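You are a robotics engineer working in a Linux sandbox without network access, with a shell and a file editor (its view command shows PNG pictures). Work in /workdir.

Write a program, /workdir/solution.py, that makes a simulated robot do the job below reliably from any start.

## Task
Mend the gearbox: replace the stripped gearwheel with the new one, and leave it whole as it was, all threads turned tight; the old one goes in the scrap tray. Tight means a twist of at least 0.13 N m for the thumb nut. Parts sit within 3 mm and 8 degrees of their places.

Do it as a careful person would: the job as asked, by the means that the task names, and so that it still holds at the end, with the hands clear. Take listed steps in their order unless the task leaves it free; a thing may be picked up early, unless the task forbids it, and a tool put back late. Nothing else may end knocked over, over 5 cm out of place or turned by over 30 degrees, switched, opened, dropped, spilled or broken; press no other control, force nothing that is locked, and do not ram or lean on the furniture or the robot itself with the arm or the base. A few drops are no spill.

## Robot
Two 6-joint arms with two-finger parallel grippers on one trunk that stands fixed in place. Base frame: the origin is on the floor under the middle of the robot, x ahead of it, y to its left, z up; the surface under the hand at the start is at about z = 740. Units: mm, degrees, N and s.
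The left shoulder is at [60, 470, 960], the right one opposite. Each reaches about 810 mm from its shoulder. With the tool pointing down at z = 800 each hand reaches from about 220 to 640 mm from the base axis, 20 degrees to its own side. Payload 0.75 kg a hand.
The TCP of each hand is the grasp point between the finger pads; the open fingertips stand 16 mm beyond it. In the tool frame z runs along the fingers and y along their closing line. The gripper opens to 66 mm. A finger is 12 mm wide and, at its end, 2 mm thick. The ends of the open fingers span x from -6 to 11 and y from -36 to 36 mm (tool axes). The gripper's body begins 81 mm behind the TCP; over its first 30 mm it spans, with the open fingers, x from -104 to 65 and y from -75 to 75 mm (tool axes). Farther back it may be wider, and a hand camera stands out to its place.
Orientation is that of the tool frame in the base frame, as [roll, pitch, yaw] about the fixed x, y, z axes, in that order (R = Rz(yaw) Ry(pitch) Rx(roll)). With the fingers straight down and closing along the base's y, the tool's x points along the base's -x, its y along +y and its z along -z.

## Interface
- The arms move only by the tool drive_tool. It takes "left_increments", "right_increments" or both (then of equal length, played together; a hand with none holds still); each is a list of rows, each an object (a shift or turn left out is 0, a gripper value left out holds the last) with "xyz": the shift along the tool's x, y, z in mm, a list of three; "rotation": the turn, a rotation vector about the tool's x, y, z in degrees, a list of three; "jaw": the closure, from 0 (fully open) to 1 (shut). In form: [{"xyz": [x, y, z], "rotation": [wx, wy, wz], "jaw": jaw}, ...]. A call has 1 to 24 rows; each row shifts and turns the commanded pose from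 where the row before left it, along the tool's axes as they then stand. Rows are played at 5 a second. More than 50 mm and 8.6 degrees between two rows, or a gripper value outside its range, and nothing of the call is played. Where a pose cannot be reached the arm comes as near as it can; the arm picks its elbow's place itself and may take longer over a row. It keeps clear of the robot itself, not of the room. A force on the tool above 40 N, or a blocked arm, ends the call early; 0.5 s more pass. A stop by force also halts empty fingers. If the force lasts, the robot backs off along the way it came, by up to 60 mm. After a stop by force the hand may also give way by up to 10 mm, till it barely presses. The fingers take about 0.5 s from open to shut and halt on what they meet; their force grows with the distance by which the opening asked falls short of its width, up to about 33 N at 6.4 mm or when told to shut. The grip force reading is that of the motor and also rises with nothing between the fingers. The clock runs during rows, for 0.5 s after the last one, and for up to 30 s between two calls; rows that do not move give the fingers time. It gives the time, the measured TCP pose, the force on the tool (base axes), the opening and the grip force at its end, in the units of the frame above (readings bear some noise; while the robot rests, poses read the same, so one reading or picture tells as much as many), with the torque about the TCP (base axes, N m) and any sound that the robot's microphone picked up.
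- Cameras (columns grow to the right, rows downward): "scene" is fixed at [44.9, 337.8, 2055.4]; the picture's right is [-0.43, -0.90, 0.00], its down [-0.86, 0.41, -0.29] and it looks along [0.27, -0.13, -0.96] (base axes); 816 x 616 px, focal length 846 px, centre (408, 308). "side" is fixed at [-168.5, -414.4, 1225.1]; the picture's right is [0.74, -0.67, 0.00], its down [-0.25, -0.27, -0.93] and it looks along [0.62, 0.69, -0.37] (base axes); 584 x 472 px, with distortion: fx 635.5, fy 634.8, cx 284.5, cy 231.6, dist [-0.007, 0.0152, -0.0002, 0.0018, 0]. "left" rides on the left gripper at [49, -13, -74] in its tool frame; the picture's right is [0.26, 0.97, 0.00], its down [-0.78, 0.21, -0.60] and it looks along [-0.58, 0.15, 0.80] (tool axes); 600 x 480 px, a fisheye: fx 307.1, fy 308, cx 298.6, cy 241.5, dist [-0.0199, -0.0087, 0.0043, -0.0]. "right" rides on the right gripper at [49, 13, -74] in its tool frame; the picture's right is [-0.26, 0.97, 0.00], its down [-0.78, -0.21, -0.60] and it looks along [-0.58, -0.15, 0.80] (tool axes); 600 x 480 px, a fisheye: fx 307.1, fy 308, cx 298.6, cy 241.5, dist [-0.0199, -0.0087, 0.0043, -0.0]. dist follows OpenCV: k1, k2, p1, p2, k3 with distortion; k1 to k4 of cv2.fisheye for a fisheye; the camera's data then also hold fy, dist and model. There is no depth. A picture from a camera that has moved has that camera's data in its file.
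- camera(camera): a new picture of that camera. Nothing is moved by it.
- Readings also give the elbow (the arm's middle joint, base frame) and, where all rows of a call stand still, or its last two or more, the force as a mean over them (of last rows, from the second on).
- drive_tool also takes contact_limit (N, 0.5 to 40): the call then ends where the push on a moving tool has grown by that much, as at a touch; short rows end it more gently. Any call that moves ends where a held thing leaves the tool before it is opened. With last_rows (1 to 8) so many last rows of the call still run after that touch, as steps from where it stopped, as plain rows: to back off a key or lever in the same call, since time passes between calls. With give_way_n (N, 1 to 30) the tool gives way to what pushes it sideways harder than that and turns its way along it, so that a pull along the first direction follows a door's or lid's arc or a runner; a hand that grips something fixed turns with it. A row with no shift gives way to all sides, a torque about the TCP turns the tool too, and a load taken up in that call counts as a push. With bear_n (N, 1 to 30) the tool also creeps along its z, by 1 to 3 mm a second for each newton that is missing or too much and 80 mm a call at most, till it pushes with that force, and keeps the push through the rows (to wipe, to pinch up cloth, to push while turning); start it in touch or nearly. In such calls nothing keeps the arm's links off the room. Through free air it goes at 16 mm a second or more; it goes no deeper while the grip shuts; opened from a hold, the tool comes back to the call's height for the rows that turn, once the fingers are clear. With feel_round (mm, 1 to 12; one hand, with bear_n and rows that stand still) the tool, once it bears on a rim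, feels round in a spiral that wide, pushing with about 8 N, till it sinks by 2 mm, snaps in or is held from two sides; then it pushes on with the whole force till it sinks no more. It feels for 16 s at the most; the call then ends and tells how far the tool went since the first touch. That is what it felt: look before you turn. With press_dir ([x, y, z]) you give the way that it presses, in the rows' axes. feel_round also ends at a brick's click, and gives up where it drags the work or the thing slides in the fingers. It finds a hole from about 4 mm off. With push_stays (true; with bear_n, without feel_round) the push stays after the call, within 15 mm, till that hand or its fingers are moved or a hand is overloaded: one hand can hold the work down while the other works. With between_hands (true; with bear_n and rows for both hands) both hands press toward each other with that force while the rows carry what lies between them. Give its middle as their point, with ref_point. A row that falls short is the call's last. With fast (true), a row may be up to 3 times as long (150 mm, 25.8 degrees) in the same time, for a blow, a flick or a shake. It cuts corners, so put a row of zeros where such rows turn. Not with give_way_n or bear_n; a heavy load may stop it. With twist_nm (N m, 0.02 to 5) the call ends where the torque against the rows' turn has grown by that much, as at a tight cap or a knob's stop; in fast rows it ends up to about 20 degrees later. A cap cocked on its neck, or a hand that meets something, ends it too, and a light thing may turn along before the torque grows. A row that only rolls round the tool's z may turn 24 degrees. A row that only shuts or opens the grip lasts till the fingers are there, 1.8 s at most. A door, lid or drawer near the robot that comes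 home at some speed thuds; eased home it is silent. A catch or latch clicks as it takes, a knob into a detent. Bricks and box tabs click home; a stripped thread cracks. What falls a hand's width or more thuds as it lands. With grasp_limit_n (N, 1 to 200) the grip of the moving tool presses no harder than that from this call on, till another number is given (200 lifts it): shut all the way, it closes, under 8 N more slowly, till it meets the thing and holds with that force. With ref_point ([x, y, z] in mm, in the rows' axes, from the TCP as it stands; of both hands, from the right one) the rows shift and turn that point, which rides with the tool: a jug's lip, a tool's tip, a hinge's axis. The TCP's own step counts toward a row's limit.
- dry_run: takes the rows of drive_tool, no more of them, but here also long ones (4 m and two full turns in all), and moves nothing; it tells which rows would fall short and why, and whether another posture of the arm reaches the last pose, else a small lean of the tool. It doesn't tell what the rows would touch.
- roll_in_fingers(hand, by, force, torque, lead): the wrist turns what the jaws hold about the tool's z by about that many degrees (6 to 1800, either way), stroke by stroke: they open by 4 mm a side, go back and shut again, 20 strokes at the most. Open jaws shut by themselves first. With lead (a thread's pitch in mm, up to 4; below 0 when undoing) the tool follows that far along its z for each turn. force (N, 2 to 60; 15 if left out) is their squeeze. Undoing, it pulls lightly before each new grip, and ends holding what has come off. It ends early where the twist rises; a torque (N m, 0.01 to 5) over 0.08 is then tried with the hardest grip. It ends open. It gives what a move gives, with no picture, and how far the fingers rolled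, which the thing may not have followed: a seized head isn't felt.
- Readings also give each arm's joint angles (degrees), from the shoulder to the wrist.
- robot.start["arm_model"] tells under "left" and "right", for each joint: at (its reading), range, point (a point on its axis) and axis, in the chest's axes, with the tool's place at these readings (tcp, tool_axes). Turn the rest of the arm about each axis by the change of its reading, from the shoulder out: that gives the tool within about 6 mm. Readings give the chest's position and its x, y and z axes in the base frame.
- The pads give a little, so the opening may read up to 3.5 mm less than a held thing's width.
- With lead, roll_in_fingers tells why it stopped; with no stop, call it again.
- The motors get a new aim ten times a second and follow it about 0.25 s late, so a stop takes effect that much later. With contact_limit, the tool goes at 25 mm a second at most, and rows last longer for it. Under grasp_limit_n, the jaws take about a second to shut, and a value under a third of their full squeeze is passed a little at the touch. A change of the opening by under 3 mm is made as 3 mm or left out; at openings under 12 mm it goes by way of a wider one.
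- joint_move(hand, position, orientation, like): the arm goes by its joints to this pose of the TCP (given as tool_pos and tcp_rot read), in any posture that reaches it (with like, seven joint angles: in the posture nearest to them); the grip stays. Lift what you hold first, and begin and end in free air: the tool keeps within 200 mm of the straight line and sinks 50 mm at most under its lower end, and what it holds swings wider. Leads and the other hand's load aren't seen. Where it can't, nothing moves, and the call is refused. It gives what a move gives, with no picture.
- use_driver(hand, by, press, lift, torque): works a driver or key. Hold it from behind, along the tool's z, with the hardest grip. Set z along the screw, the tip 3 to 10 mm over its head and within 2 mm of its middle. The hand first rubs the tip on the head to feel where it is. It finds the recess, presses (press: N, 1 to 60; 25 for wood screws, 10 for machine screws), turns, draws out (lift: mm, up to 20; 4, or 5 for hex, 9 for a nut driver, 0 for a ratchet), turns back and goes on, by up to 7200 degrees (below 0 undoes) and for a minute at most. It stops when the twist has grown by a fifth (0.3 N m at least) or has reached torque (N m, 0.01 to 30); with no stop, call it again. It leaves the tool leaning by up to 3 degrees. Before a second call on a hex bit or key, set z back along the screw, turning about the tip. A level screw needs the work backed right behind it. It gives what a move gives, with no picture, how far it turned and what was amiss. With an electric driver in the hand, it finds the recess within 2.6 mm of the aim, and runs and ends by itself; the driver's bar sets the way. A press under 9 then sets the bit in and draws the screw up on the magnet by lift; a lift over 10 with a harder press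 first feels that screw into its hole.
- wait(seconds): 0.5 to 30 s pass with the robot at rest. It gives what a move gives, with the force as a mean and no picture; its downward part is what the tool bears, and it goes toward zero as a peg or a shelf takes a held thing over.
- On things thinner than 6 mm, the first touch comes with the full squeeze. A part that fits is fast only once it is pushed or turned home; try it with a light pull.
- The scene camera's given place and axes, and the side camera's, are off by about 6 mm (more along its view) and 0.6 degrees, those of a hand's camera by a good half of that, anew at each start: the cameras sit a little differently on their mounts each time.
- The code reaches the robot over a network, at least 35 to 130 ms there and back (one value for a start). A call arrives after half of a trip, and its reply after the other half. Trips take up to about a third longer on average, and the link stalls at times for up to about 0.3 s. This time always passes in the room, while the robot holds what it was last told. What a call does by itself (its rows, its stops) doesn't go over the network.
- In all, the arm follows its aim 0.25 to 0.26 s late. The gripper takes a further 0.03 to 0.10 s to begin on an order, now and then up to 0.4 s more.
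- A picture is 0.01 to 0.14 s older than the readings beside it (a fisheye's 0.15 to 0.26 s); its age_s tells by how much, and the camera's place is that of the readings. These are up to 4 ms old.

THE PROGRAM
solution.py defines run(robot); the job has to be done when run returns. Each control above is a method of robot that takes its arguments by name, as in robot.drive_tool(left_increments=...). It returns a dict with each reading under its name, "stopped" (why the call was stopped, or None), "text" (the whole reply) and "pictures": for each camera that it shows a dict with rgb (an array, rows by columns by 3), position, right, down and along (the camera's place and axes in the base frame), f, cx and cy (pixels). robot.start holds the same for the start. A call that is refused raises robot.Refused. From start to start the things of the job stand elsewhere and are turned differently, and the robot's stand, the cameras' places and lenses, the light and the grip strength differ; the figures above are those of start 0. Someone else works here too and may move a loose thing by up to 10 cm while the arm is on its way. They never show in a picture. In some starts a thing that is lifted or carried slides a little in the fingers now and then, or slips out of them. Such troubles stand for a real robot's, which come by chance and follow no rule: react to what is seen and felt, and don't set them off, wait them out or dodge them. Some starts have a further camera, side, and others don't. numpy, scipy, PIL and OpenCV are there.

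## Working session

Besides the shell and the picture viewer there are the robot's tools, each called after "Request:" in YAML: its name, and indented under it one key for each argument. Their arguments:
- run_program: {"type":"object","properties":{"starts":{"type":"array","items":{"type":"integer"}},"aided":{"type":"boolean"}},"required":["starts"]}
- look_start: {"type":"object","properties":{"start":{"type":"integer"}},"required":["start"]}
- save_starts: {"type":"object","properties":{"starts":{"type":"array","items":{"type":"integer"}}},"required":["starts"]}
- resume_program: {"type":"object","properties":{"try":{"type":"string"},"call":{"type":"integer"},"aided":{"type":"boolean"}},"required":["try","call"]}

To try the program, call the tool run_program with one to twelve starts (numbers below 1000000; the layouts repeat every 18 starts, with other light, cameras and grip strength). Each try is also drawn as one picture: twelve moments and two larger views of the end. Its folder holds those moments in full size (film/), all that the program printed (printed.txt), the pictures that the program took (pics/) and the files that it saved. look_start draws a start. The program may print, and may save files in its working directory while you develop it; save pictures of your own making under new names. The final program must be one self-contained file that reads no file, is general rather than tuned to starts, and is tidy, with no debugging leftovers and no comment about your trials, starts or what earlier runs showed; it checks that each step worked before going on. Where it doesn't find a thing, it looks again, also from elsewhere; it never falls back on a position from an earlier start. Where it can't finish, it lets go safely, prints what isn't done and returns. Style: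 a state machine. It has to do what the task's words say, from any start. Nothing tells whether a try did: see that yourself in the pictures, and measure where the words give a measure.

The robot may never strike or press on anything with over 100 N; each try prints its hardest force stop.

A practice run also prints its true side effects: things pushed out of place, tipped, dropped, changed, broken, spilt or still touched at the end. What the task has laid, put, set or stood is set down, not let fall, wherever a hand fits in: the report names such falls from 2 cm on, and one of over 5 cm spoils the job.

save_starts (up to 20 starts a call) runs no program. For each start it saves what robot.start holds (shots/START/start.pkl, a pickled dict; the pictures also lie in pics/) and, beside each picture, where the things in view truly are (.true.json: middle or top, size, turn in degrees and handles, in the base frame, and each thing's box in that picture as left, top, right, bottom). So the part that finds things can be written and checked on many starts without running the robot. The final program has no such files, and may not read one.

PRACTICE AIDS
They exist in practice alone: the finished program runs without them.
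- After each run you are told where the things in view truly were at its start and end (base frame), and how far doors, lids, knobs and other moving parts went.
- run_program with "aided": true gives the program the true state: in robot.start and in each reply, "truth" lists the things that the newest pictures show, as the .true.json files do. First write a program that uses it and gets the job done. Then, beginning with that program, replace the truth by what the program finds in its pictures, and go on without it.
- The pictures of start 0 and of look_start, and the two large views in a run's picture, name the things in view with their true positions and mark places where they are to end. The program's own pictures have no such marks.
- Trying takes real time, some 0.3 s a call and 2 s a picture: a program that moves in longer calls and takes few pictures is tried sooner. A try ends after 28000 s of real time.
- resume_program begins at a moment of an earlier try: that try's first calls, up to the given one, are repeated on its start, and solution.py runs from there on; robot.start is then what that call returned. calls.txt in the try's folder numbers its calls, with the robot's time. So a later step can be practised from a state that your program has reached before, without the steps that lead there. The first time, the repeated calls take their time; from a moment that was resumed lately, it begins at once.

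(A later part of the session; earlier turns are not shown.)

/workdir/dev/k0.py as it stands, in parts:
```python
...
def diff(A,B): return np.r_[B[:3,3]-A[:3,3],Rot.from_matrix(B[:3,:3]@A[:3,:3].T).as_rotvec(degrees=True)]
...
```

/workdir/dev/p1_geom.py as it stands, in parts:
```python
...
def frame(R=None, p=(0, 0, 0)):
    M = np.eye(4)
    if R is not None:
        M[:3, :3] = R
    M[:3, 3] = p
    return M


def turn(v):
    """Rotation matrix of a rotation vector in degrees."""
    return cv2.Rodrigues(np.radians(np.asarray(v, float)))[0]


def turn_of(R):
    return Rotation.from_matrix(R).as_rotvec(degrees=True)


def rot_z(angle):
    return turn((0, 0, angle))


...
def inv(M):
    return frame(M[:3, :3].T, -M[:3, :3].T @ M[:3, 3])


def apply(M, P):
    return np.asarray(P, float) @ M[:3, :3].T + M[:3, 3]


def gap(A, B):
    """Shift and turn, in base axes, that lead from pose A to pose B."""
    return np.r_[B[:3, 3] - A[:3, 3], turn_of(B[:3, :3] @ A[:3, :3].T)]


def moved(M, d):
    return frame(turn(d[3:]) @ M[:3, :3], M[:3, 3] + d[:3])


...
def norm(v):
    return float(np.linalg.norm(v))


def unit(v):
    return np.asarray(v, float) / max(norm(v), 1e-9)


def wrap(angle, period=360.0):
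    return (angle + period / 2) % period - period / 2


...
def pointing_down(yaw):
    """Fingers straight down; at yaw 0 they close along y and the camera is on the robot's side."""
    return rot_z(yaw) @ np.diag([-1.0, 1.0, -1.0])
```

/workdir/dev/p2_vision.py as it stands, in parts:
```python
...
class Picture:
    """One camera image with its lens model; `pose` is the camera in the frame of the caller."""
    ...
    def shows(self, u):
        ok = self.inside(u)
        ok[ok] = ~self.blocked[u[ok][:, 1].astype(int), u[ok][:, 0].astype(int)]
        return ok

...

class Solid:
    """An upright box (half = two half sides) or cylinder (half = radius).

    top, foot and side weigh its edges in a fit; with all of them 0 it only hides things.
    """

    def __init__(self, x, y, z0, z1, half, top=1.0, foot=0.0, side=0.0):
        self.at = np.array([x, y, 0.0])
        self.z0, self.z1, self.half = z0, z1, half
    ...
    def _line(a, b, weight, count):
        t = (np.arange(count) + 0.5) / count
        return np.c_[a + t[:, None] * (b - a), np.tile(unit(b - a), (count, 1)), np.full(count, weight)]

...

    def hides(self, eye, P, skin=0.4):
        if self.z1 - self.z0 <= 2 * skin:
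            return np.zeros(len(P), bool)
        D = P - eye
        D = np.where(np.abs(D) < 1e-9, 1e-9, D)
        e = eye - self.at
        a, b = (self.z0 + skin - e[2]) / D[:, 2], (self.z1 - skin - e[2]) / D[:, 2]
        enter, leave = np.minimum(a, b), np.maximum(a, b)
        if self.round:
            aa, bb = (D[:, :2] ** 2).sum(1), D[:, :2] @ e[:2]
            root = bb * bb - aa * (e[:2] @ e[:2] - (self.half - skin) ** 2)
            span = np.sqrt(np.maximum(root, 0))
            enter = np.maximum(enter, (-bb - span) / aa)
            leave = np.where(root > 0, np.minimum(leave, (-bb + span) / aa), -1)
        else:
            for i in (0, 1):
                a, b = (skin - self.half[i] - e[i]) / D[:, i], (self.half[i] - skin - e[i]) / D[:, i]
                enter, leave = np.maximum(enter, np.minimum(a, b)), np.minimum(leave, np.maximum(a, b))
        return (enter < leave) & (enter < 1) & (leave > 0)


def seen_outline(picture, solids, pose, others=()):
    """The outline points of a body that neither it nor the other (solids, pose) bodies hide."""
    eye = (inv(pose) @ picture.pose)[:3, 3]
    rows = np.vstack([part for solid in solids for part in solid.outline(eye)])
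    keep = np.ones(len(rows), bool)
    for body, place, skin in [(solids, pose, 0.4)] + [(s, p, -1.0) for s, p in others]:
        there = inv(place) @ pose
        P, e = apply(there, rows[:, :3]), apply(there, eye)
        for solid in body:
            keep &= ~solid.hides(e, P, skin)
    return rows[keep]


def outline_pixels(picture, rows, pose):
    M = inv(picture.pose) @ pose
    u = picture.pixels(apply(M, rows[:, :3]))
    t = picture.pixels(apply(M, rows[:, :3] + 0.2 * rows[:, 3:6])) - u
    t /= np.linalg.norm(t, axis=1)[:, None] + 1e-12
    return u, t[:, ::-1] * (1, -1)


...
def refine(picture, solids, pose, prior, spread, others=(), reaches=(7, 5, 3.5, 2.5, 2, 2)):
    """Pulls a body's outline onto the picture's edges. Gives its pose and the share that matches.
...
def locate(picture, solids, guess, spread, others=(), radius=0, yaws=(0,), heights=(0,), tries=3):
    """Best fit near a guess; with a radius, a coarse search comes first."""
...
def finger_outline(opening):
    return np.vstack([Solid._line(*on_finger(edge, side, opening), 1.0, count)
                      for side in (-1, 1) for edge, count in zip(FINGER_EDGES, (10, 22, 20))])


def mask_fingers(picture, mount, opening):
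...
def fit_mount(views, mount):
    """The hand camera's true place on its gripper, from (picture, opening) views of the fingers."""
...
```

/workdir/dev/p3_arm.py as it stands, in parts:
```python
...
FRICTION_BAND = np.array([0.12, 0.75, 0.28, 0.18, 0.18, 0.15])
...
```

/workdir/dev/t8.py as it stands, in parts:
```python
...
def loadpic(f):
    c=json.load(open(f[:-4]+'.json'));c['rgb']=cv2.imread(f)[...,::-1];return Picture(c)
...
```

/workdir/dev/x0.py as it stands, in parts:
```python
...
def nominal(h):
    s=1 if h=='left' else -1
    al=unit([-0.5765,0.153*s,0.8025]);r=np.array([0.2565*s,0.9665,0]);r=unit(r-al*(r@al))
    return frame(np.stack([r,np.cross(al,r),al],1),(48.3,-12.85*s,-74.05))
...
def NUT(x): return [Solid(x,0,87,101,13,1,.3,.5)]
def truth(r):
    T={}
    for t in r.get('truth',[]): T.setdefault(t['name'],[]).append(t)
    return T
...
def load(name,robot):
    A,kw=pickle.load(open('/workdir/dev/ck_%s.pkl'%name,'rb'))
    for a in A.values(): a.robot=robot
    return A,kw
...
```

```bash
cd /workdir; cat > /tmp/a.py <<'E'
import pickle,numpy as np,sys
sys.path.insert(0,'dev')
from p3_arm import *
np.set_printoptions(precision=2,suppress=True,linewidth=220,sign=' ',floatmode='fixed')
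for st in (3,2):
  L,m=pickle.load(open('runs/011_start%d/log.pkl'%st,'rb'))
  for g in range(3):
    S=L[18*g:18*g+18]
    print('start',st,S[0]['h'],S[0]['q'])
    for j in (0,1,2,4):
        up=[];dn=[]
        for l in S:
            mv=l['want'][j]+l['err'][j];lead=np.clip(l['want'][j]/.05,-1,1)*FRICTION_BAND[j]
            if abs(mv)>.08 and mv*l['want'][j]>0:(up if mv>0 else dn).append((round(mv,1),round(l['lag'][j]+lead,2)))
        print('  j',j,'up',' '.join('%.1f:%.2f'%x for x in sorted(up)),' dn',' '.join('%.1f:%.2f'%x for x in sorted(dn)[::-1]))
E
python3 /tmp/a.py
```

```text
start 3 left [ 48.10  32.40  70.80   0.00  77.30  56.20]
  j 0 up 0.1:0.15 0.3:-0.02 1.5:0.06 2.0:0.08  dn -0.1:-0.19 -0.2:-0.08 -0.2:-0.12 -0.4:-0.16 -2.4:-0.08
  j 1 up 0.1:-0.29 2.4:-0.25 3.0:-0.40  dn -0.1:-1.60 -0.1:-1.91 -0.1:-1.97 -0.3:-1.92 -0.4:-1.67 -0.8:-1.80 -2.8:-1.73 -2.9:-1.88
  j 2 up 0.2:-0.09 0.6:-0.45 0.6:-0.22 0.7:-0.30 3.0:-0.04 3.8:-0.02 4.5:-0.27  dn -0.2:-0.84 -0.2:-1.08 -0.3:-0.51 -0.3:-0.75 -0.3:-0.83 -1.9:-1.04 -2.3:-0.92 -6.3:-0.64
  j 4 up 0.2:0.13 0.3:0.04 0.3:0.30 0.6:0.05 0.7:0.00 2.7:0.37 3.4:-0.07  dn -0.1:-0.36 -0.3:-0.19 -0.4:-0.07 -0.5:-0.04 -0.8:0.03 -1.0:-0.26 -1.1:-0.41 -1.6:0.03 -3.2:-0.28
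start 3 left [ 50.80  49.20  36.60   0.10  95.00  58.00]
  j 0 up 0.1:0.07 0.1:0.13 0.2:0.18 1.7:0.02  dn -0.1:-0.03 -0.4:0.00 -0.4:-0.12 -0.5:-0.03 -1.0:-0.05
  j 1 up 0.2:-0.87 0.3:-0.98 0.3:-0.13 0.4:-0.28 2.7:-0.05 4.0:-0.04 6.4:-1.55  dn -0.3:-2.47 -1.0:-2.81 -1.6:-2.17 -1.9:-2.16 -2.8:-2.66 -7.2:-1.76
  j 2 up 0.2:-0.26 0.7:-0.15 0.7:0.08 1.0:-0.27 2.8:-0.21 3.1:0.04 6.7:0.09 12.1:-0.56  dn -0.1:-0.58 -0.2:-1.50 -0.9:-0.15 -1.0:-0.60 -1.5:-1.12 -2.4:-1.02 -4.1:-1.71 -4.2:-1.49 -15.2:2.18
  j 4 up 0.2:0.43 0.3:0.62 0.5:0.18 0.9:0.38 1.4:0.07 1.9:0.54 7.0:-1.33  dn -0.1:-0.10 -0.2:-0.20 -0.8:-0.03 -1.1:-0.50 -1.4:-0.22 -2.8:-0.40 -5.1:-0.10
start 3 right [52.20 50.10 37.60 -0.20 92.60 77.20]
  j 0 up 0.2:0.17 0.8:0.17 1.0:0.07 1.9:0.02  dn -0.1:-0.27 -0.2:-0.18 -0.9:-0.09 -1.7:0.05
  j 1 up 0.1:-0.34 0.3:-0.29 0.4:-0.20 2.4:-0.26 2.8:-0.35 3.9:-0.47  dn -0.1:-1.74 -0.1:-1.84 -0.5:-2.18 -0.6:-2.01 -3.3:-2.25 -7.0:-1.75
  j 2 up 0.2:-0.56 0.2:-0.32 0.2:-0.28 0.4:-0.45 1.2:-0.64 4.2:-0.29 12.9:-0.66  dn -0.2:-0.56 -0.4:-0.94 -0.6:-1.12 -4.5:-1.05 -6.6:-0.85 -6.9:-0.42
  j 4 up 0.2:0.14 0.4:0.01 0.5:0.40 1.7:-0.25 1.9:0.24 3.7:0.10  dn -0.2:-0.00 -0.3:-0.05 -0.4:0.11 -0.5:0.00 -6.0:-0.00
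start 2 left [48.30 32.30 70.70 -0.20 77.30 56.10]
  j 0 up 0.2:0.14 1.9:-0.00 2.1:0.16  dn -0.2:-0.09 -0.3:-0.04 -0.3:-0.21 -0.5:-0.12 -2.2:-0.12
  j 1 up 0.3:-0.58 2.1:-0.29 2.7:-0.30  dn -0.3:-1.87 -0.4:-2.04 -0.5:-1.61 -0.6:-1.83 -2.6:-1.93 -2.9:-1.81
  j 2 up 0.2:-0.33 0.2:-0.31 0.3:-0.24 0.7:-0.14 3.7:-0.63 4.0:-0.24 4.4:-0.11  dn -0.1:-0.55 -0.2:-0.91 -0.3:-0.50 -0.3:-0.62 -0.3:-0.71 -0.8:-0.77 -2.1:-0.75 -2.3:-0.84 -5.8:-0.92
  j 4 up 0.1:0.04 0.4:0.05 0.4:0.33 0.6:0.19 2.7:0.19 3.1:0.15  dn -0.1:-0.18 -0.1:-0.20 -0.3:-0.01 -0.3:-0.23 -1.3:0.07 -1.3:-0.09 -1.3:-0.44 -3.5:0.12
start 2 left [ 50.80  50.60  33.40   0.20  96.80  57.80]
  j 0 up 0.2:0.04 1.8:-0.18  dn -0.4:-0.12 -0.5:-0.05 -0.5:-0.23 -1.0:-0.15
  j 1 up 0.1:-0.99 0.1:-0.38 2.3:-0.41 4.0:-0.39 8.2:-1.23  dn -0.2:-2.30 -0.3:-2.17 -0.4:-1.62 -0.5:-2.21 -0.8:-1.75 -1.0:-2.57 -2.4:-2.38 -2.7:-2.20 -4.8:-1.82
  j 2 up 0.7:-0.42 1.1:0.18 1.5:0.32 2.9:-0.05 6.2:-0.43 6.2:0.03 6.6:-0.77  dn -0.1:-0.56 -0.4:-0.35 -1.3:-0.14 -1.3:-0.52 -1.3:-1.27 -4.7:-0.79 -6.2:0.19 -16.5:1.11
  j 4 up 0.8:-0.05 0.8:-0.04 0.9:0.43 1.2:-0.36 1.2:-0.23 2.4:0.07 8.0:-0.79  dn -0.7:0.14 -0.7:-0.52 -0.9:-0.42 -1.6:-0.15 -1.7:-0.11 -3.4:0.33 -3.5:-0.29
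start 2 right [52.10 50.70 36.80 -0.10 93.00 77.30]
  j 0 up 0.1:0.14 0.9:0.21 1.0:-0.01 1.9:0.04  dn -0.1:-0.18 -0.1:-0.23 -0.9:-0.11 -1.6:-0.19
  j 1 up 0.2:-0.40 0.7:-0.47 2.7:-0.40 2.7:-0.38 4.7:-0.61  dn -0.2:-1.87 -0.3:-1.92 -0.4:-1.85 -0.9:-2.07 -1.0:-2.22 -3.2:-2.43 -6.5:-2.15
  j 2 up 0.3:-0.35 0.5:-0.44 0.5:-0.22 0.5:-0.11 1.3:-0.51 4.0:0.20 12.5:-0.22  dn -0.2:-1.29 -0.3:-0.72 -0.4:-0.46 -0.5:-0.67 -4.9:-0.46 -6.7:-0.60 -8.1:-0.65
  j 4 up 0.2:0.30 0.3:0.16 0.3:0.49 0.4:-0.13 2.2:-0.09 2.5:0.06 3.8:0.03  dn -0.2:-0.05 -0.2:-0.34 -0.4:-0.14 -0.6:0.10 -0.6:-0.25 -0.7:0.15 -5.7:-0.16
```

```bash
cd /workdir; ls runs/006_start0/pics | head -60; cat dev/t8.py dev/t9.py; python3 -c "
import cv2,numpy as np,glob
fs=sorted(glob.glob('runs/006_start0/pics/*left.png'))
ims=[cv2.imread(f) for f in fs]
print(fs)
cv2.imwrite('/tmp/v.png',np.vstack([np.hstack(ims[2:4]),np.hstack([ims[6],ims[8]])]))"
```

```text
000_left.json
000_left.png
000_right.json
000_right.png
000_scene.json
000_scene.png
000_side.json
000_side.png
001_left.json
001_left.png
002_right.json
002_right.png
003_scene.json
003_scene.png
005_left.json
005_left.png
008_left.json
008_left.png
012_left.json
012_left.png
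017_left.json
017_left.png
021_left.json
021_left.png
024_left.json
024_left.png
029_left.json
029_left.png
032_left.json
032_left.png
038_left.json
038_left.png
044_left.json
044_left.png
051_left.json
051_left.png
057_left.json
057_left.png
063_left.json
063_left.png
064_side.json
064_side.png
from x0 import *
import json,glob,sys
def loadpic(f):
    c=json.load(open(f[:-4]+'.json'));c['rgb']=cv2.imread(f)[...,::-1];return Picture(c)
if __name__=='__main__':
  A,kw=pickle.load(open('ck_n0.pkl','rb'));a=A['left'];G=kw['G'];S=BED+BAR+GEAR+NUT(62)+NUT(-62)
  ims=[]
  for f in sorted(glob.glob('../runs/006_start0/pics/*left.png'))[3:9]:
    p=loadpic(f);read=p.pose@inv(nominal('left'));p.pose=moved(read,a.error)@a.mount;mask_fingers(p,a.mount,66)
    M,sc=locate(p,S,G,(8,8,8,4,4,4),(),15)
    rows=seen_outline(p,S,M);u,n=outline_pixels(p,rows,M);ok=p.shows(u);J=edge_jacobian(p,rows[ok],M,u[ok],n[ok])
    print(f[-12:],sc,gap(read,G@inv(M)@moved(read,a.error)),np.sqrt(np.diag(np.linalg.inv(J.T@J)))*1.0)
    ims.append(draw(p,S,M)[:300])
  cv2.imwrite('/tmp/a.png',np.vstack([np.hstack(ims[r*3:r*3+3]) for r in range(2)])[...,::-1])
from t8 import *
A,kw=pickle.load(open('ck_n0.pkl','rb'));a=A['left'];G=kw['G'];S=BED+BAR+GEAR+NUT(62)+NUT(-62)
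ims=[]
for f in ['012','017']:
    p=loadpic('../runs/006_start0/pics/%s_left.png'%f);read=p.pose@inv(nominal('left'));p.pose=moved(read,a.error)@a.mount;mask_fingers(p,a.mount,66)
    print(read[:3,3],a.solve(read,a.joints))
    for sp in ((8,8,8,4,4,4),(.1,.1,.1,.05,.05,.05)):
        M,sc=refine(p,S,G,G,sp);print(sc,gap(read,G@inv(M)@moved(read,a.error)))
    M,sc=locate(p,S,G,(8,8,8,4,4,4),(),15)
    im=cv2.resize(p.rgb[50:270,230:490],None,fx=3.4,fy=3.4,interpolation=cv2.INTER_CUBIC)
    rows=seen_outline(p,S,M);u=outline_pixels(p,rows,M)[0]
    for x in u[p.shows(u)]: cv2.circle(im,tuple(np.round(((x-[230,50]+.5)*3.4-.5)*8).astype(int)),8,(0,255,0),-1,cv2.LINE_AA,3)
    ims.append(im)
cv2.imwrite('/tmp/a.png',np.hstack(ims)[...,::-1])
['runs/006_start0/pics/000_left.png', 'runs/006_start0/pics/001_left.png', 'runs/006_start0/pics/005_left.png', 'runs/006_start0/pics/008_left.png', 'runs/006_start0/pics/012_left.png', 'runs/006_start0/pics/017_left.png', 'runs/006_start0/pics/021_left.png', 'runs/006_start0/pics/024_left.png', 'runs/006_start0/pics/029_left.png', 'runs/006_start0/pics/032_left.png', 'runs/006_start0/pics/038_left.png', 'runs/006_start0/pics/044_left.png', 'runs/006_start0/pics/051_left.png', 'runs/006_start0/pics/057_left.png', 'runs/006_start0/pics/063_left.png']
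```

View /tmp/v.png

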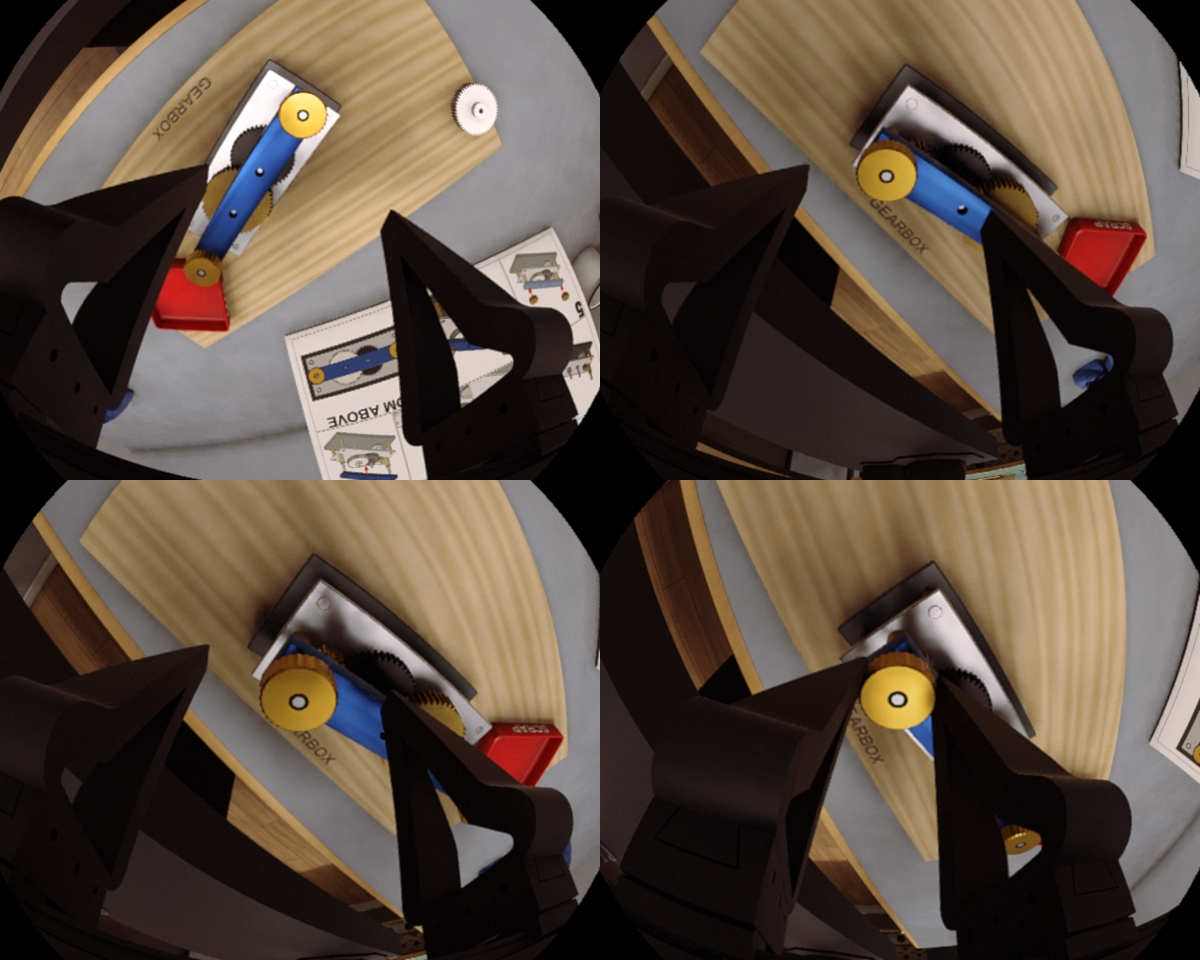

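```bash
cd /workdir/dev
cat > p3_arm.py <<'E'
from p2_vision import *
import itertools
# ------------------------------------------------------------------ arms

JOINTS = [0, 1, 3, 4, 5, 6]
ROLL_RANGE = 170.0
FULL_OPENING = 66.0
# Degrees by which a joint's command must lead it before it moves down (first row) or up (second row).
BREAKAWAY = np.array([[-0.11, -1.85, -0.8, -0.17, -0.17, -0.15],
                      [0.11, -0.35, -0.25, 0.17, 0.17, 0.15]])
LANDING_SCATTER = np.array([0.07, 0.17, 0.17, 0.1, 0.14, 0.1])
TOLERANCE = np.array([0.6, 0.6, 1.4, 0.8, 0.8, 1.5])


def jaw_for(opening):
    return float(np.clip(1 - opening / FULL_OPENING, 0, 1))


def row_between(A, B):
    step = inv(A) @ B
    return {"xyz": step[:3, 3].tolist(), "rotation": turn_of(step[:3, :3]).tolist()}


class Arm:
    """One arm. Its joints are soft and stick, so it is steered joint by joint around their friction."""

    def __init__(self, robot, side, start):
        self.robot, self.side = robot, side
        model = start["arm_model"][side]
        chest = np.array(start["chest position"], float)
        self.zero = np.array(model["at"], float)[JOINTS]
        self.points = np.array(model["point"], float)[JOINTS] + chest
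        self.axes = np.array([unit(a) for a in np.array(model["axis"], float)[JOINTS]])
        self.tool = frame(Rotation.from_matrix(np.array(model["tool_axes"]).T).as_matrix(), chest + model["tcp"])
        self.shoulder = self.points[1]
        self.breakaway = BREAKAWAY.copy()
        self.error = np.zeros(6)
        self.take(start)
        self.aim = self.read

    def take(self, reply):
        key = self.side + "_"
        self.reply = reply
        self.read = frame(Rotation.from_euler("xyz", reply[key + "tcp_rot"], degrees=True).as_matrix(),
                          reply[key + "tool_pos"])
        self.joints = self.solve(self.read, np.array(reply[key + "joint angles"], float)[JOINTS])
        self.opening = float(reply[key + "gripper_width"])
        self.force = np.array(reply.get(key + "mean force", reply[key + "force"]), float)
        self.moment = np.array(reply[key + "moment"], float)
        return reply

    def forward(self, q):
        M, axes, points = np.eye(4), [], []
        for axis, point, angle in zip(self.axes, self.points, q - self.zero):
            axes.append(M[:3, :3] @ axis)
            points.append(apply(M, point))
            R = turn(axis * angle)
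            M = M @ frame(R, point - R @ point)
        M = M @ self.tool
        axes = np.array(axes)
        return M, np.vstack([np.radians(np.cross(axes, M[:3, 3] - np.array(points))).T, axes.T])

    def solve(self, goal, q):
        q = np.array(q, float)
        for _ in range(40):
            M, J = self.forward(q)
            d = gap(M, goal)
            if np.abs(d).max() < 0.01:
                break
            step = np.linalg.solve(J.T @ J + 0.003 * np.eye(6), J.T @ d)
            q += step * min(1.0, 15 / np.abs(step).max())
            q[2] = max(q[2], 6.0)
        return q

    def posture(self, goal):
        """Joint angles for a true pose of the tool."""
        q = self.solve(moved(goal, -self.error), self.joints)
        if abs(q[5]) > ROLL_RANGE + 4:
            q[5] = wrap(q[5])
        return q

    @property
    def pose(self):
        return moved(self.read, self.error)

    def reach(self, point):
        return norm((np.asarray(point) - self.shoulder)[:2])

    def sync(self):
        """Gives the arm a fresh command where it stands, so that its aim is known."""
        aim = self.command(self.joints, 0)
        angles = Rotation.from_matrix(aim[:3, :3]).as_euler("xyz", degrees=True)
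        self.take(self.robot.joint_move(hand=self.side, position=aim[:3, 3].tolist(), orientation=angles.tolist(),
                                        like=np.insert(self.joints, 2, 0.0).tolist()))
        self.aim = aim

    def drive(self, rows, **options):
        for first in range(0, len(rows), 24):
            part = rows[first:first + 24]
            self.take(self.robot.drive_tool(**{self.side + "_increments": part}, **options))
            for row in part:
                self.aim = self.aim @ frame(turn(row.get("rotation", (0, 0, 0))), row.get("xyz", (0, 0, 0)))
            if self.reply["stopped"]:
                break
        return self.reply

    def command(self, q, way):
        """The aim that holds the joints at q, each about to move down (way -1), up (1) or neither (0)."""
        lead = self.breakaway.mean(0) + way * np.diff(self.breakaway, axis=0)[0] / 2
        lead[1] *= max(0.5, self.reach(self.forward(q)[0][:3, 3]) / 500)
        return self.forward(q + lead)[0]

    def path(self, q, step):
        """Joint angles along the straight way to posture q."""
        A, B = self.read, self.forward(q)[0]
        roll = (q - self.joints)[0] - (q - self.joints)[5]
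        swing = turn_of(B[:3, :3] @ (A[:3, :3] @ rot_z(roll)).T)
        way = B[:3, 3] - A[:3, 3]
        count = int(max(1, np.ceil(norm(way) / step), np.ceil((abs(roll) + norm(swing)) / 7)))
        postures = [self.joints]
        for t in np.arange(1, count) / count:
            postures.append(self.solve(frame(turn(swing * t) @ A[:3, :3] @ rot_z(roll * t), A[:3, 3] + way * t),
                                       postures[-1]))
        return postures + [q]

    def go(self, q, step=30.0, opening=None, **options):
        """Leads each joint past its friction to q, then eases the command so that nothing creeps."""
        before = self.joints
        postures = self.path(q, step)
        ways = np.clip(np.diff(postures, axis=0) / 0.02, -1, 1)
        aims = [self.command(p, way) for p, way in zip(postures[1:], ways)]
        if len(ways) > 1:
            aims.insert(0, self.command(before, ways[0]))
        aims += [aims[-1], aims[-1], self.command(q, 0)]
        rows = [row_between(A, B) for A, B in zip([self.aim] + aims, aims)]
        if opening is not None:
            rows[0]["jaw"] = jaw_for(opening)
        self.drive(rows, **options)
        if np.abs(q - before)[:5].max() < 4 and not self.reply["stopped"]:
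            for j in np.flatnonzero(np.abs(ways[-1]) == 1):
                self.breakaway[int(ways[-1][j] > 0), j] += np.clip(0.35 * (q - self.joints)[j], -0.15, 0.15)

    def move(self, goal, **options):
        self.go(self.posture(goal), **options)

    def settle(self, goal, loose=1.0, tries=6):
        """Trims the pose with as few joints as will do, since every joint that moves lands a little off."""
        for _ in range(tries):
            d = gap(self.pose, goal) / TOLERANCE
            if max(norm(d[:2]), abs(d[2]), norm(d[3:5]) / 1.5, abs(d[5])) < 1.2 * loose:
                return True
            if np.abs(d).max() > 8:
                self.move(goal)
                continue
            J = self.forward(self.joints)[1] / TOLERANCE[:, None]
            choices = []
            for used in itertools.product((0, 1), repeat=6):
                K = J * used
                change = np.linalg.solve(K.T @ K + 0.05 * np.eye(6), K.T @ d)
                choices.append((norm(d - K @ change) ** 2 + norm(K * LANDING_SCATTER) ** 2, used, change))
            change = min(choices[1:])[2]
            self.go(self.joints + change)
        return False

    def picture(self):
        picture = Picture(self.robot.camera(camera=self.side)["pictures"][self.side])
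        picture.pose = self.pose @ self.mount
        mask_fingers(picture, self.mount, self.opening)
        return picture
E
cd ..; cat > solution.py <<'E'
import sys;sys.path.insert(0,'/workdir/dev')
from x0 import *
import p3_arm,time
def run(robot):
    s=robot.start;rng=np.random.default_rng(0);log=[];t0=time.time()
    for h,ps in(('left',((400,110,930),(420,40,900))),('right',((400,-30,930),))):
        a=Arm(robot,h,s);a.sync();print('sync',a.reply['clock'],gap(a.aim,a.read))
        for p in ps:
            a.move(frame(pointing_down(0),p))
            E=[]
            for k in range(8):
                g=frame(pointing_down(rng.uniform(-30,30)),p+rng.uniform(-1,1,3)*(6,6,20));e=[]
                a.move(g);d=gap(g,a.pose);e=[norm(d[:2]),abs(d[2])];t=a.reply['clock']
                ok=a.settle(g);d=gap(g,a.pose);e+=[norm(d[:2]),abs(d[2]),norm(d[3:]),a.reply['clock']-t,ok];r0=a.read
                a.take(robot.wait(seconds=5));d=gap(r0,a.read);e+=[norm(d[:2]),abs(d[2])]
                E.append(e)
            print(h,int(a.reach(p)),np.mean(E,0),np.max(E,0),a.breakaway[:,:5].ravel())
        a.move(frame(pointing_down(0),[350,300 if h=='left' else -300,1000]))
    print('real',time.time()-t0,time.process_time())
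E
```

```text
(no output)
```

Request:
run_program:
  starts: [3,0]
  aided: true

```text
start 3: the program ran to its end; ended at 260 s after 99 calls; force stops 0; side effects: none; picture: runs/012_start3/film.png
truly, at the start (base frame, mm): gearbox bed middle [337.0, 58.0, 799.0], turned -82.0 degrees; idler gear middle [335.0, 75.0, 809.0], turned -82.0 degrees; gearwheel middle [460.0, 145.0, 757.0], turned 149.0 degrees; bearing bar middle [337.0, 58.0, 831.0], turned -82.0 degrees; thumb nut middle [329.0, 120.0, 843.0], turned -82.0 degrees; thumb nut middle [346.0, -3.0, 843.0], turned -82.0 degrees; stripped gearwheel middle [340.0, 42.0, 817.0], turned -82.0 degrees; scrap top [417.0, -159.0, 753.0], turned 156.0 degrees; scrap tray middle [417.0, -159.0, 760.0], turned 156.0 degrees; gearbox work board middle [391.0, -10.0, 744.0], turned -82.0 degrees; gearbox leaflet middle [702.0, 39.0, 873.0], turned -95.0 degrees
truly, at the end (base frame, mm): gearbox bed middle [337.0, 58.0, 799.0], turned -82.0 degrees; idler gear middle [335.0, 75.0, 809.0], turned -82.0 degrees; gearwheel middle [460.0, 145.0, 757.0], turned 149.0 degrees; bearing bar middle [337.0, 58.0, 831.0], turned -82.0 degrees; thumb nut middle [329.0, 120.0, 843.0], turned -82.0 degrees; thumb nut middle [346.0, -3.0, 843.0], turned -82.0 degrees; stripped gearwheel middle [340.0, 42.0, 817.0], turned -82.0 degrees; scrap top [417.0, -159.0, 753.0], turned 156.0 degrees; scrap tray middle [417.0, -159.0, 760.0], turned 156.0 degrees; blue club t-shirt middle [464.0, -465.0, 775.0], its own corners (two of the hem, then the upper outer ends) [[488.0, -525.0, 741.0], [441.0, -474.0, 741.0], [475.0, -359.0, 741.0], [503.0, -440.0, 741.0]], the middle of its top edge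 [486.0, -449.0, 817.0], 17% lying open; gearbox work board middle [391.0, -10.0, 744.0], turned -82.0 degrees
sync 0.8 [-0.67  0.62 -9.35  1.06  1.07 -0.  ]
left 495 [0.92 0.92 0.47 0.57 0.23 0.85 1.   0.19 0.44] [1.37 1.94 0.7  1.51 0.78 1.5  1.   0.32 0.5 ] [-0.16 -1.84 -0.84 -0.1  -0.4   0.17 -0.38 -0.16  0.18  0.02]
left 560 [0.97 2.2  0.54 1.16 0.27 2.39 0.88 0.31 0.76] [1.64 4.62 0.71 1.61 0.55 8.1  1.   0.72 1.1 ] [-0.15 -1.99 -0.78 -0.21 -0.03  0.1  -0.27 -0.32  0.21  0.21]
sync 155.7 [ 0.02 -0.17 -9.23 -1.37  0.82  0.  ]
right 556 [0.88 2.15 0.41 1.09 0.27 4.3  0.88 0.11 0.52] [1.37 4.22 0.69 2.27 0.61 8.4  1.   0.14 1.2 ] [-0.1  -1.77 -0.71 -0.06 -0.31  0.06 -0.67 -0.02 -0.04  0.22]
real 81.28075218200684 1.421242464

start 0: the program ran to its end; ended at 281 s after 112 calls; force stops 0; side effects: none; picture: runs/012_start0/film.png
truly, at the start (base frame, mm): gearbox bed middle [357.0, 122.0, 799.0], turned -65.0 degrees; idler gear middle [350.0, 137.0, 809.0], turned -65.0 degrees; gearwheel middle [414.0, 327.0, 757.0], turned 135.0 degrees; bearing bar middle [357.0, 122.0, 831.0], turned -65.0 degrees; thumb nut middle [330.0, 178.0, 843.0], turned -65.0 degrees; thumb nut middle [383.0, 66.0, 843.0], turned -65.0 degrees; stripped gearwheel middle [364.0, 106.0, 817.0], turned -65.0 degrees; scrap top [445.0, -42.0, 753.0], turned 149.0 degrees; scrap tray middle [445.0, -42.0, 760.0], turned 149.0 degrees; gearbox work board middle [388.0, 107.0, 744.0], turned -81.0 degrees; blue club t-shirt middle [514.0, -415.0, 775.0], its own corners (two of the hem, then the upper outer ends) [[539.0, -474.0, 741.0], [491.0, -424.0, 741.0], [525.0, -309.0, 741.0], [553.0, -390.0, 741.0]], the middle of its top edge [536.0, -399.0,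 817.0], 17% lying open
truly, at the end (base frame, mm): gearbox bed middle [357.0, 122.0, 799.0], turned -65.0 degrees; idler gear middle [350.0, 137.0, 809.0], turned -65.0 degrees; gearwheel middle [414.0, 327.0, 757.0], turned 135.0 degrees; bearing bar middle [357.0, 122.0, 831.0], turned -65.0 degrees; thumb nut middle [330.0, 178.0, 843.0], turned -65.0 degrees; thumb nut middle [383.0, 66.0, 843.0], turned -65.0 degrees; stripped gearwheel middle [364.0, 106.0, 817.0], turned -65.0 degrees; scrap top [445.0, -42.0, 753.0], turned 149.0 degrees; blue club t-shirt middle [514.0, -415.0, 775.0], its own corners (two of the hem, then the upper outer ends) [[539.0, -474.0, 741.0], [491.0, -424.0, 741.0], [525.0, -309.0, 741.0], [553.0, -390.0, 741.0]], the middle of its top edge [536.0, -399.0, 817.0], 17% lying open; gearbox work board middle [388.0, 107.0, 744.0], turned -81.0 degrees; scrap tray middle [445.0, -42.0, 760.0], turned 149.0 degrees; gearbox leaflet middle [704.0, 207.0, 873.0], turned -97.0 degrees
sync 0.8 [ 0.59  0.25 -7.05  0.32  1.25  0.  ]
left 495 [0.8  0.76 0.45 0.59 0.28 1.55 1.   0.26 0.27] [1.13 1.53 0.63 0.93 0.61 4.1  1.   0.45 0.7 ] [-0.18 -1.84 -0.94 -0.11 -0.03  0.13 -0.24 -0.31  0.22  0.3 ]
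left 560 [1.16 2.47 0.36 0.99 0.5  5.62 0.62 0.26 0.47] [1.66 5.13 0.63 2.03 1.25 8.5  1.   0.42 1.2 ] [-0.13 -1.89 -1.41 -0.18 -0.33  0.18 -0.25 -0.16  0.1   0.68]
sync 189.4 [ -1.28  -1.33 -11.89  -1.55   1.03   0.  ]
right 555 [0.83 1.31 0.44 1.36 0.28 2.76 0.88 0.27 0.6 ] [1.38 4.58 0.7  4.78 0.54 8.3  1.   0.5  1.3 ] [-0.18 -1.81 -1.09 -0.06 -0.07  0.1  -0.27 -0.23  0.13  0.25]
real 88.85274600982666 1.446815768
```

```bash
cd /workdir/dev; python3 - <<'E'
s=open('p2_vision.py').read()
a=s.index('class Solid:');b=s.index('    def hides(')
new='''def line_points(a, b, weight, count):
    """Rows of point, tangent and weight along a straight edge."""
    t = (np.arange(count) + 0.5) / count
    return np.c_[a + t[:, None] * (b - a), np.tile(unit(b - a), (count, 1)), np.full(count, weight)]


class Solid:
    """An upright box (half = two half sides) or cylinder (half = radius).

    Four weights tell how well its edges show: the top's outline, the top's crease toward the eye, the foot
    and the upright outline. With all of them 0 it only hides things.
    """

    def __init__(self, x, y, z0, z1, half, weights=(1.0, 0.5, 1.0, 1.0)):
        self.at = np.array([x, y, 0.0])
        self.z0, self.z1, self.half, self.weights = z0, z1, half, weights
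        self.round = np.isscalar(half)
        if self.round:
            a = np.linspace(0, 2 * np.pi, int(np.clip(4 * half, 12, 56)), endpoint=False)
            self.rim = np.c_[half * np.cos(a), half * np.sin(a), 0 * a, -np.sin(a), np.cos(a), 0 * a, 0 * a + 1]
        else:
            corners = np.array([(1, 1, 0), (-1, 1, 0), (-1, -1, 0), (1, -1, 0)]) * (*half, 0)
            self.rim = np.vstack([line_points(a, b, 1.0, int(np.clip(norm(b - a) / 2, 6, 36)))
                                  for a, b in zip(corners, np.roll(corners, -1, 0))])
        self.rim[:, :3] += self.at

    def outline(self, eye):
        """Rows of point, tangent and weight of the edges that face the eye."""
        top, crease, foot, upright = self.weights
        facing = np.cross(eye - self.rim[:, :3], self.rim[:, 3:6])[:, 2] > 0
        upper, lower = self.rim.copy(), self.rim[facing]
        upper[:, 2], upper[:, 6] = self.z1, np.where(facing & (self.z1 > self.z0), crease, top)
        lower[:, 2], lower[:, 6] = self.z0, foot * (self.z1 > self.z0)
        parts = [upper, lower]
        e = (eye - self.at)[:2]
        if self.round:
            turns = np.arctan2(e[1], e[0]) + np.array([1, -1]) * np.arccos(min(1.0, self.half / max(norm(e), 1e-6)))
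            feet = self.half * np.c_[np.cos(turns), np.sin(turns)] if facing.any() else []
        else:
            feet = [c for c in np.array([(1, 1), (-1, 1), (-1, -1), (1, -1)]) * self.half
                    if ((e - c) * c > 0).sum() == 1]
        for x, y in feet if self.z1 - self.z0 > 4 else []:
            parts.append(line_points(self.at + (x, y, self.z0), self.at + (x, y, self.z1), upright,
                                     int((self.z1 - self.z0) / 2)))
        rows = np.vstack(parts)
        return rows[rows[:, 6] > 0]

'''
s=s[:a]+new+s[b:]
s=s.replace("rows = np.vstack([part for solid in solids for part in solid.outline(eye)])","rows = np.vstack([solid.outline(eye) for solid in solids])")
s=s.replace("Solid._line(","line_points(")
open('p2_vision.py','w').write(s)
s=open('x0.py').read()
a=s.index('BED=');b=s.index('def truth')
s=s[:a]+'''HIDE=(0,0,0,0)
BED=[Solid(0,0,0,8,(78,36),(1,.2,1,1)),Solid(0,0,45,49,(72,30),(1,.5,.5,0)),Solid(-17,0,50,60,21.5,HIDE),Solid(-17,0,60,71,9,HIDE)]
BAR=[Solid(0,0,77,87,(73,11),(1,.4,.6,1)),Solid(17,0,87,87,2.6),Solid(-17,0,87,87,2.6)]
GEAR=[Solid(17,0,60,70,24.5,HIDE)]
def NUT(x,h=0): return [Solid(x,0,91+h,101+h,13,(1.5,1,.5,1)),Solid(x,0,101+h,101+h,3,(2,0,0,0))]
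'''+s[b:]
open('x0.py','w').write(s)
E
cat > t10.py <<'E'
from t8 import *
G=frame(rot_z(-65),(357,122,749));S=BED+BAR+GEAR+NUT(62)+NUT(-62)
p0=loadpic('../runs/006_start0/pics/001_left.png');mount=fit_mount([(p0,66)],nominal('left'))[0]
ims=[];err=np.zeros(6)
for f in ['005','008','012','017','021','024']:
    p=loadpic('../runs/006_start0/pics/%s_left.png'%f);read=p.pose@inv(nominal('left'));p.pose=moved(read,err)@mount;mask_fingers(p,mount,66 if f!='024' else 25)
    M,sc=locate(p,S,G,(8,8,8,4,4,4),(),30,(-4,0,4),(-8,0,8));true=G@inv(M)@moved(read,err);err=gap(read,true);print(f,sc,err)
    im=cv2.resize(p.rgb[50:270,230:490],None,fx=2.5,fy=2.5,interpolation=cv2.INTER_CUBIC)
    rows=seen_outline(p,S,M);u=outline_pixels(p,rows,M)[0]
    for x in u[p.shows(u)]: cv2.circle(im,tuple(np.round(((x-[230,50]+.5)*2.5-.5)*8).astype(int)),7,(0,255,0),-1,cv2.LINE_AA,3)
    ims.append(im)
cv2.imwrite('/tmp/a.png',np.vstack([np.hstack(ims[:2]),np.hstack(ims[3:5])])[...,::-1])
E
python3 t10.py
```

```text
005 0.7701898840828258 [ 3.81  7.38  2.49  4.26  0.61 -0.33]
008 0.7533459365403434 [ 4.97  8.58 -0.13  3.52  1.44 -0.84]
012 0.7312882917851719 [ 5.95 10.99  3.08  2.25  1.94 -1.09]
017 0.7320822873991564 [ 5.07  9.25 -0.85  3.37  1.31 -1.14]
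021 0.729012334098833 [ 4.78  8.71 -0.72  3.38  1.47 -1.35]
024 0.7420494317741769 [ 5.05  8.57 -0.97  3.31  1.49 -1.33]
```

View /tmp/a.png

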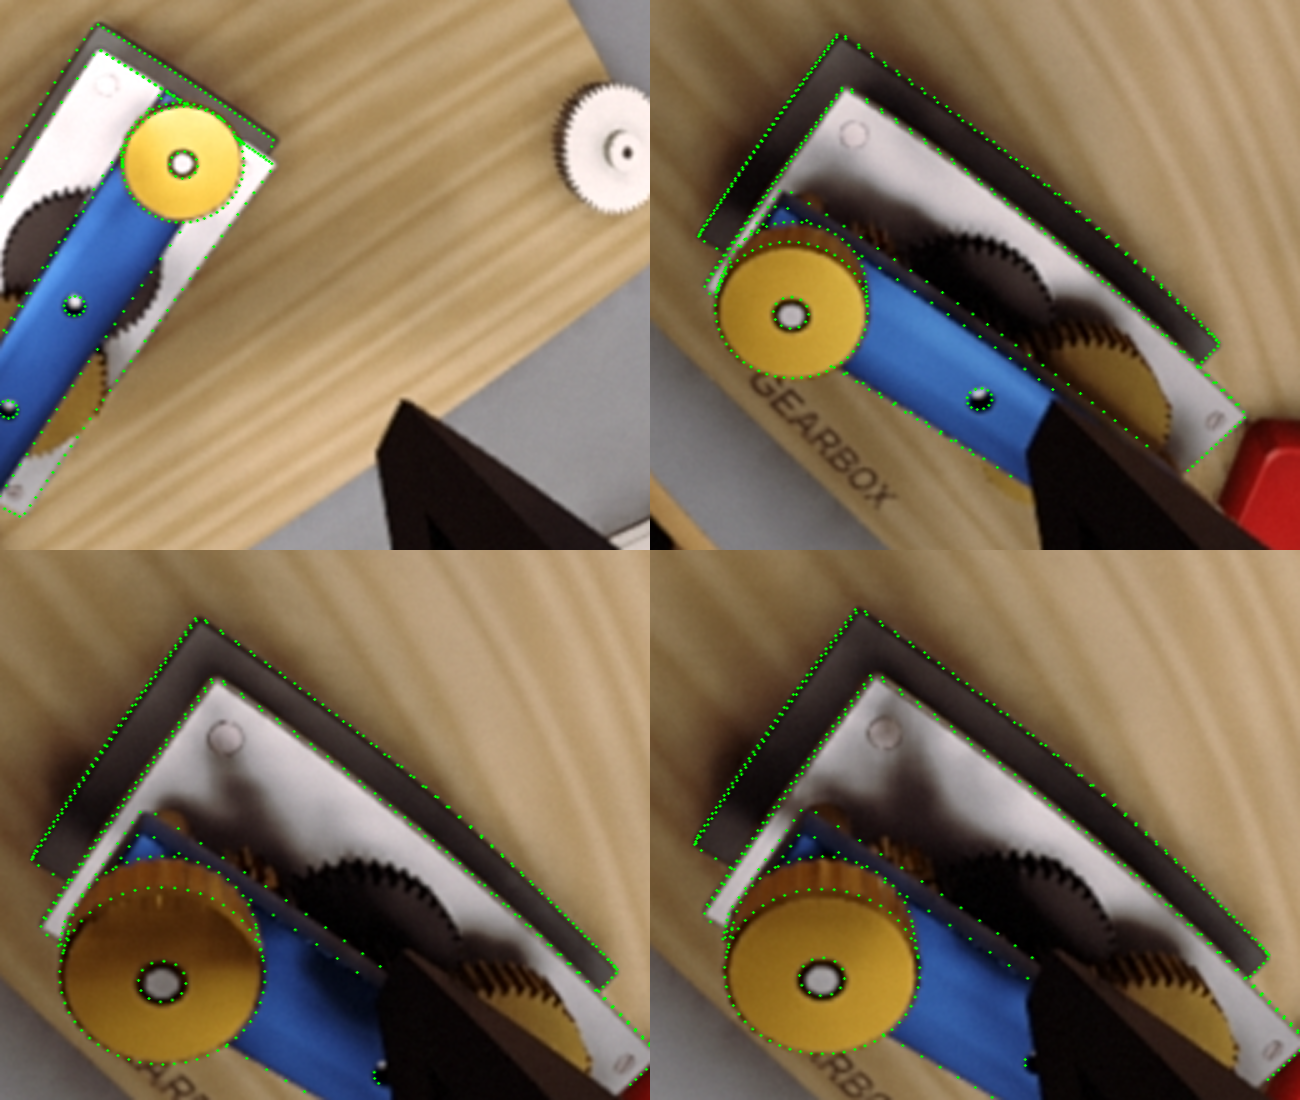

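```bash
cd /workdir/dev; cat > t10.py <<'E'
from t8 import *
G=frame(rot_z(-65),(357,122,749));S=BED+BAR+GEAR+NUT(62)+NUT(-62)
p0=loadpic('../runs/006_start0/pics/001_left.png');mount=fit_mount([(p0,66)],nominal('left'))[0]
ims=[];err=np.array([5.07,9.25,-.85,3.37,1.31,-1.14])
for f in ['008','012','017']:
    p=loadpic('../runs/006_start0/pics/%s_left.png'%f);read=p.pose@inv(nominal('left'));p.pose=moved(read,err)@mount;mask_fingers(p,mount,66 if f!='024' else 25)
    print(f,read[:3,3])
    for rs in ((7,5,3.5,2.5,2,2),(4,3,2,2,2,2),(2,2,2,2,2,2,2,2)):
        M,sc=refine(p,S,G,G,(8,8,8,4,4,4),reaches=rs);true=G@inv(M)@moved(read,err);print(f,sc,gap(read,true))
        if f=='012' and rs[0]!=4:
            im=cv2.resize(p.rgb[50:270,230:490],None,fx=3.2,fy=3.2,interpolation=cv2.INTER_CUBIC)
            rows=seen_outline(p,S,M);u=outline_pixels(p,rows,M)[0]
            for x in u[p.shows(u)]: cv2.circle(im,tuple(np.round(((x-[230,50]+.5)*3.2-.5)*8).astype(int)),7,(0,255,0),-1,cv2.LINE_AA,3)
            ims.append(im)
cv2.imwrite('/tmp/a.png',np.hstack(ims[:2])[...,::-1])
E
python3 t10.py
```

```text
008 [331.36 167.23 891.31]
008 0.7514394174521596 [ 4.97  8.58 -0.14  3.52  1.44 -0.84]
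008 0.74954939630455 [ 4.97  8.58 -0.14  3.52  1.44 -0.84]
008 0.7523619945827396 [ 4.97  8.58 -0.14  3.52  1.44 -0.84]
012 [323.02 170.04 871.1 ]
012 0.7302581147999881 [ 6.38 11.32  3.65  2.14  2.14 -1.09]
012 0.69166205208952 [ 5.35  9.34 -0.86  2.91  1.7  -1.07]
012 0.698057584407574 [ 5.28  9.4  -1.05  2.85  1.66 -1.06]
017 [325.6  167.12 853.62]
017 0.7314383345530228 [ 5.05  9.22 -0.81  3.38  1.31 -1.11]
017 0.7292428431307468 [ 5.07  9.23 -0.76  3.38  1.32 -1.12]
017 0.7315736070894134 [ 5.06  9.22 -0.8   3.38  1.32 -1.12]
```

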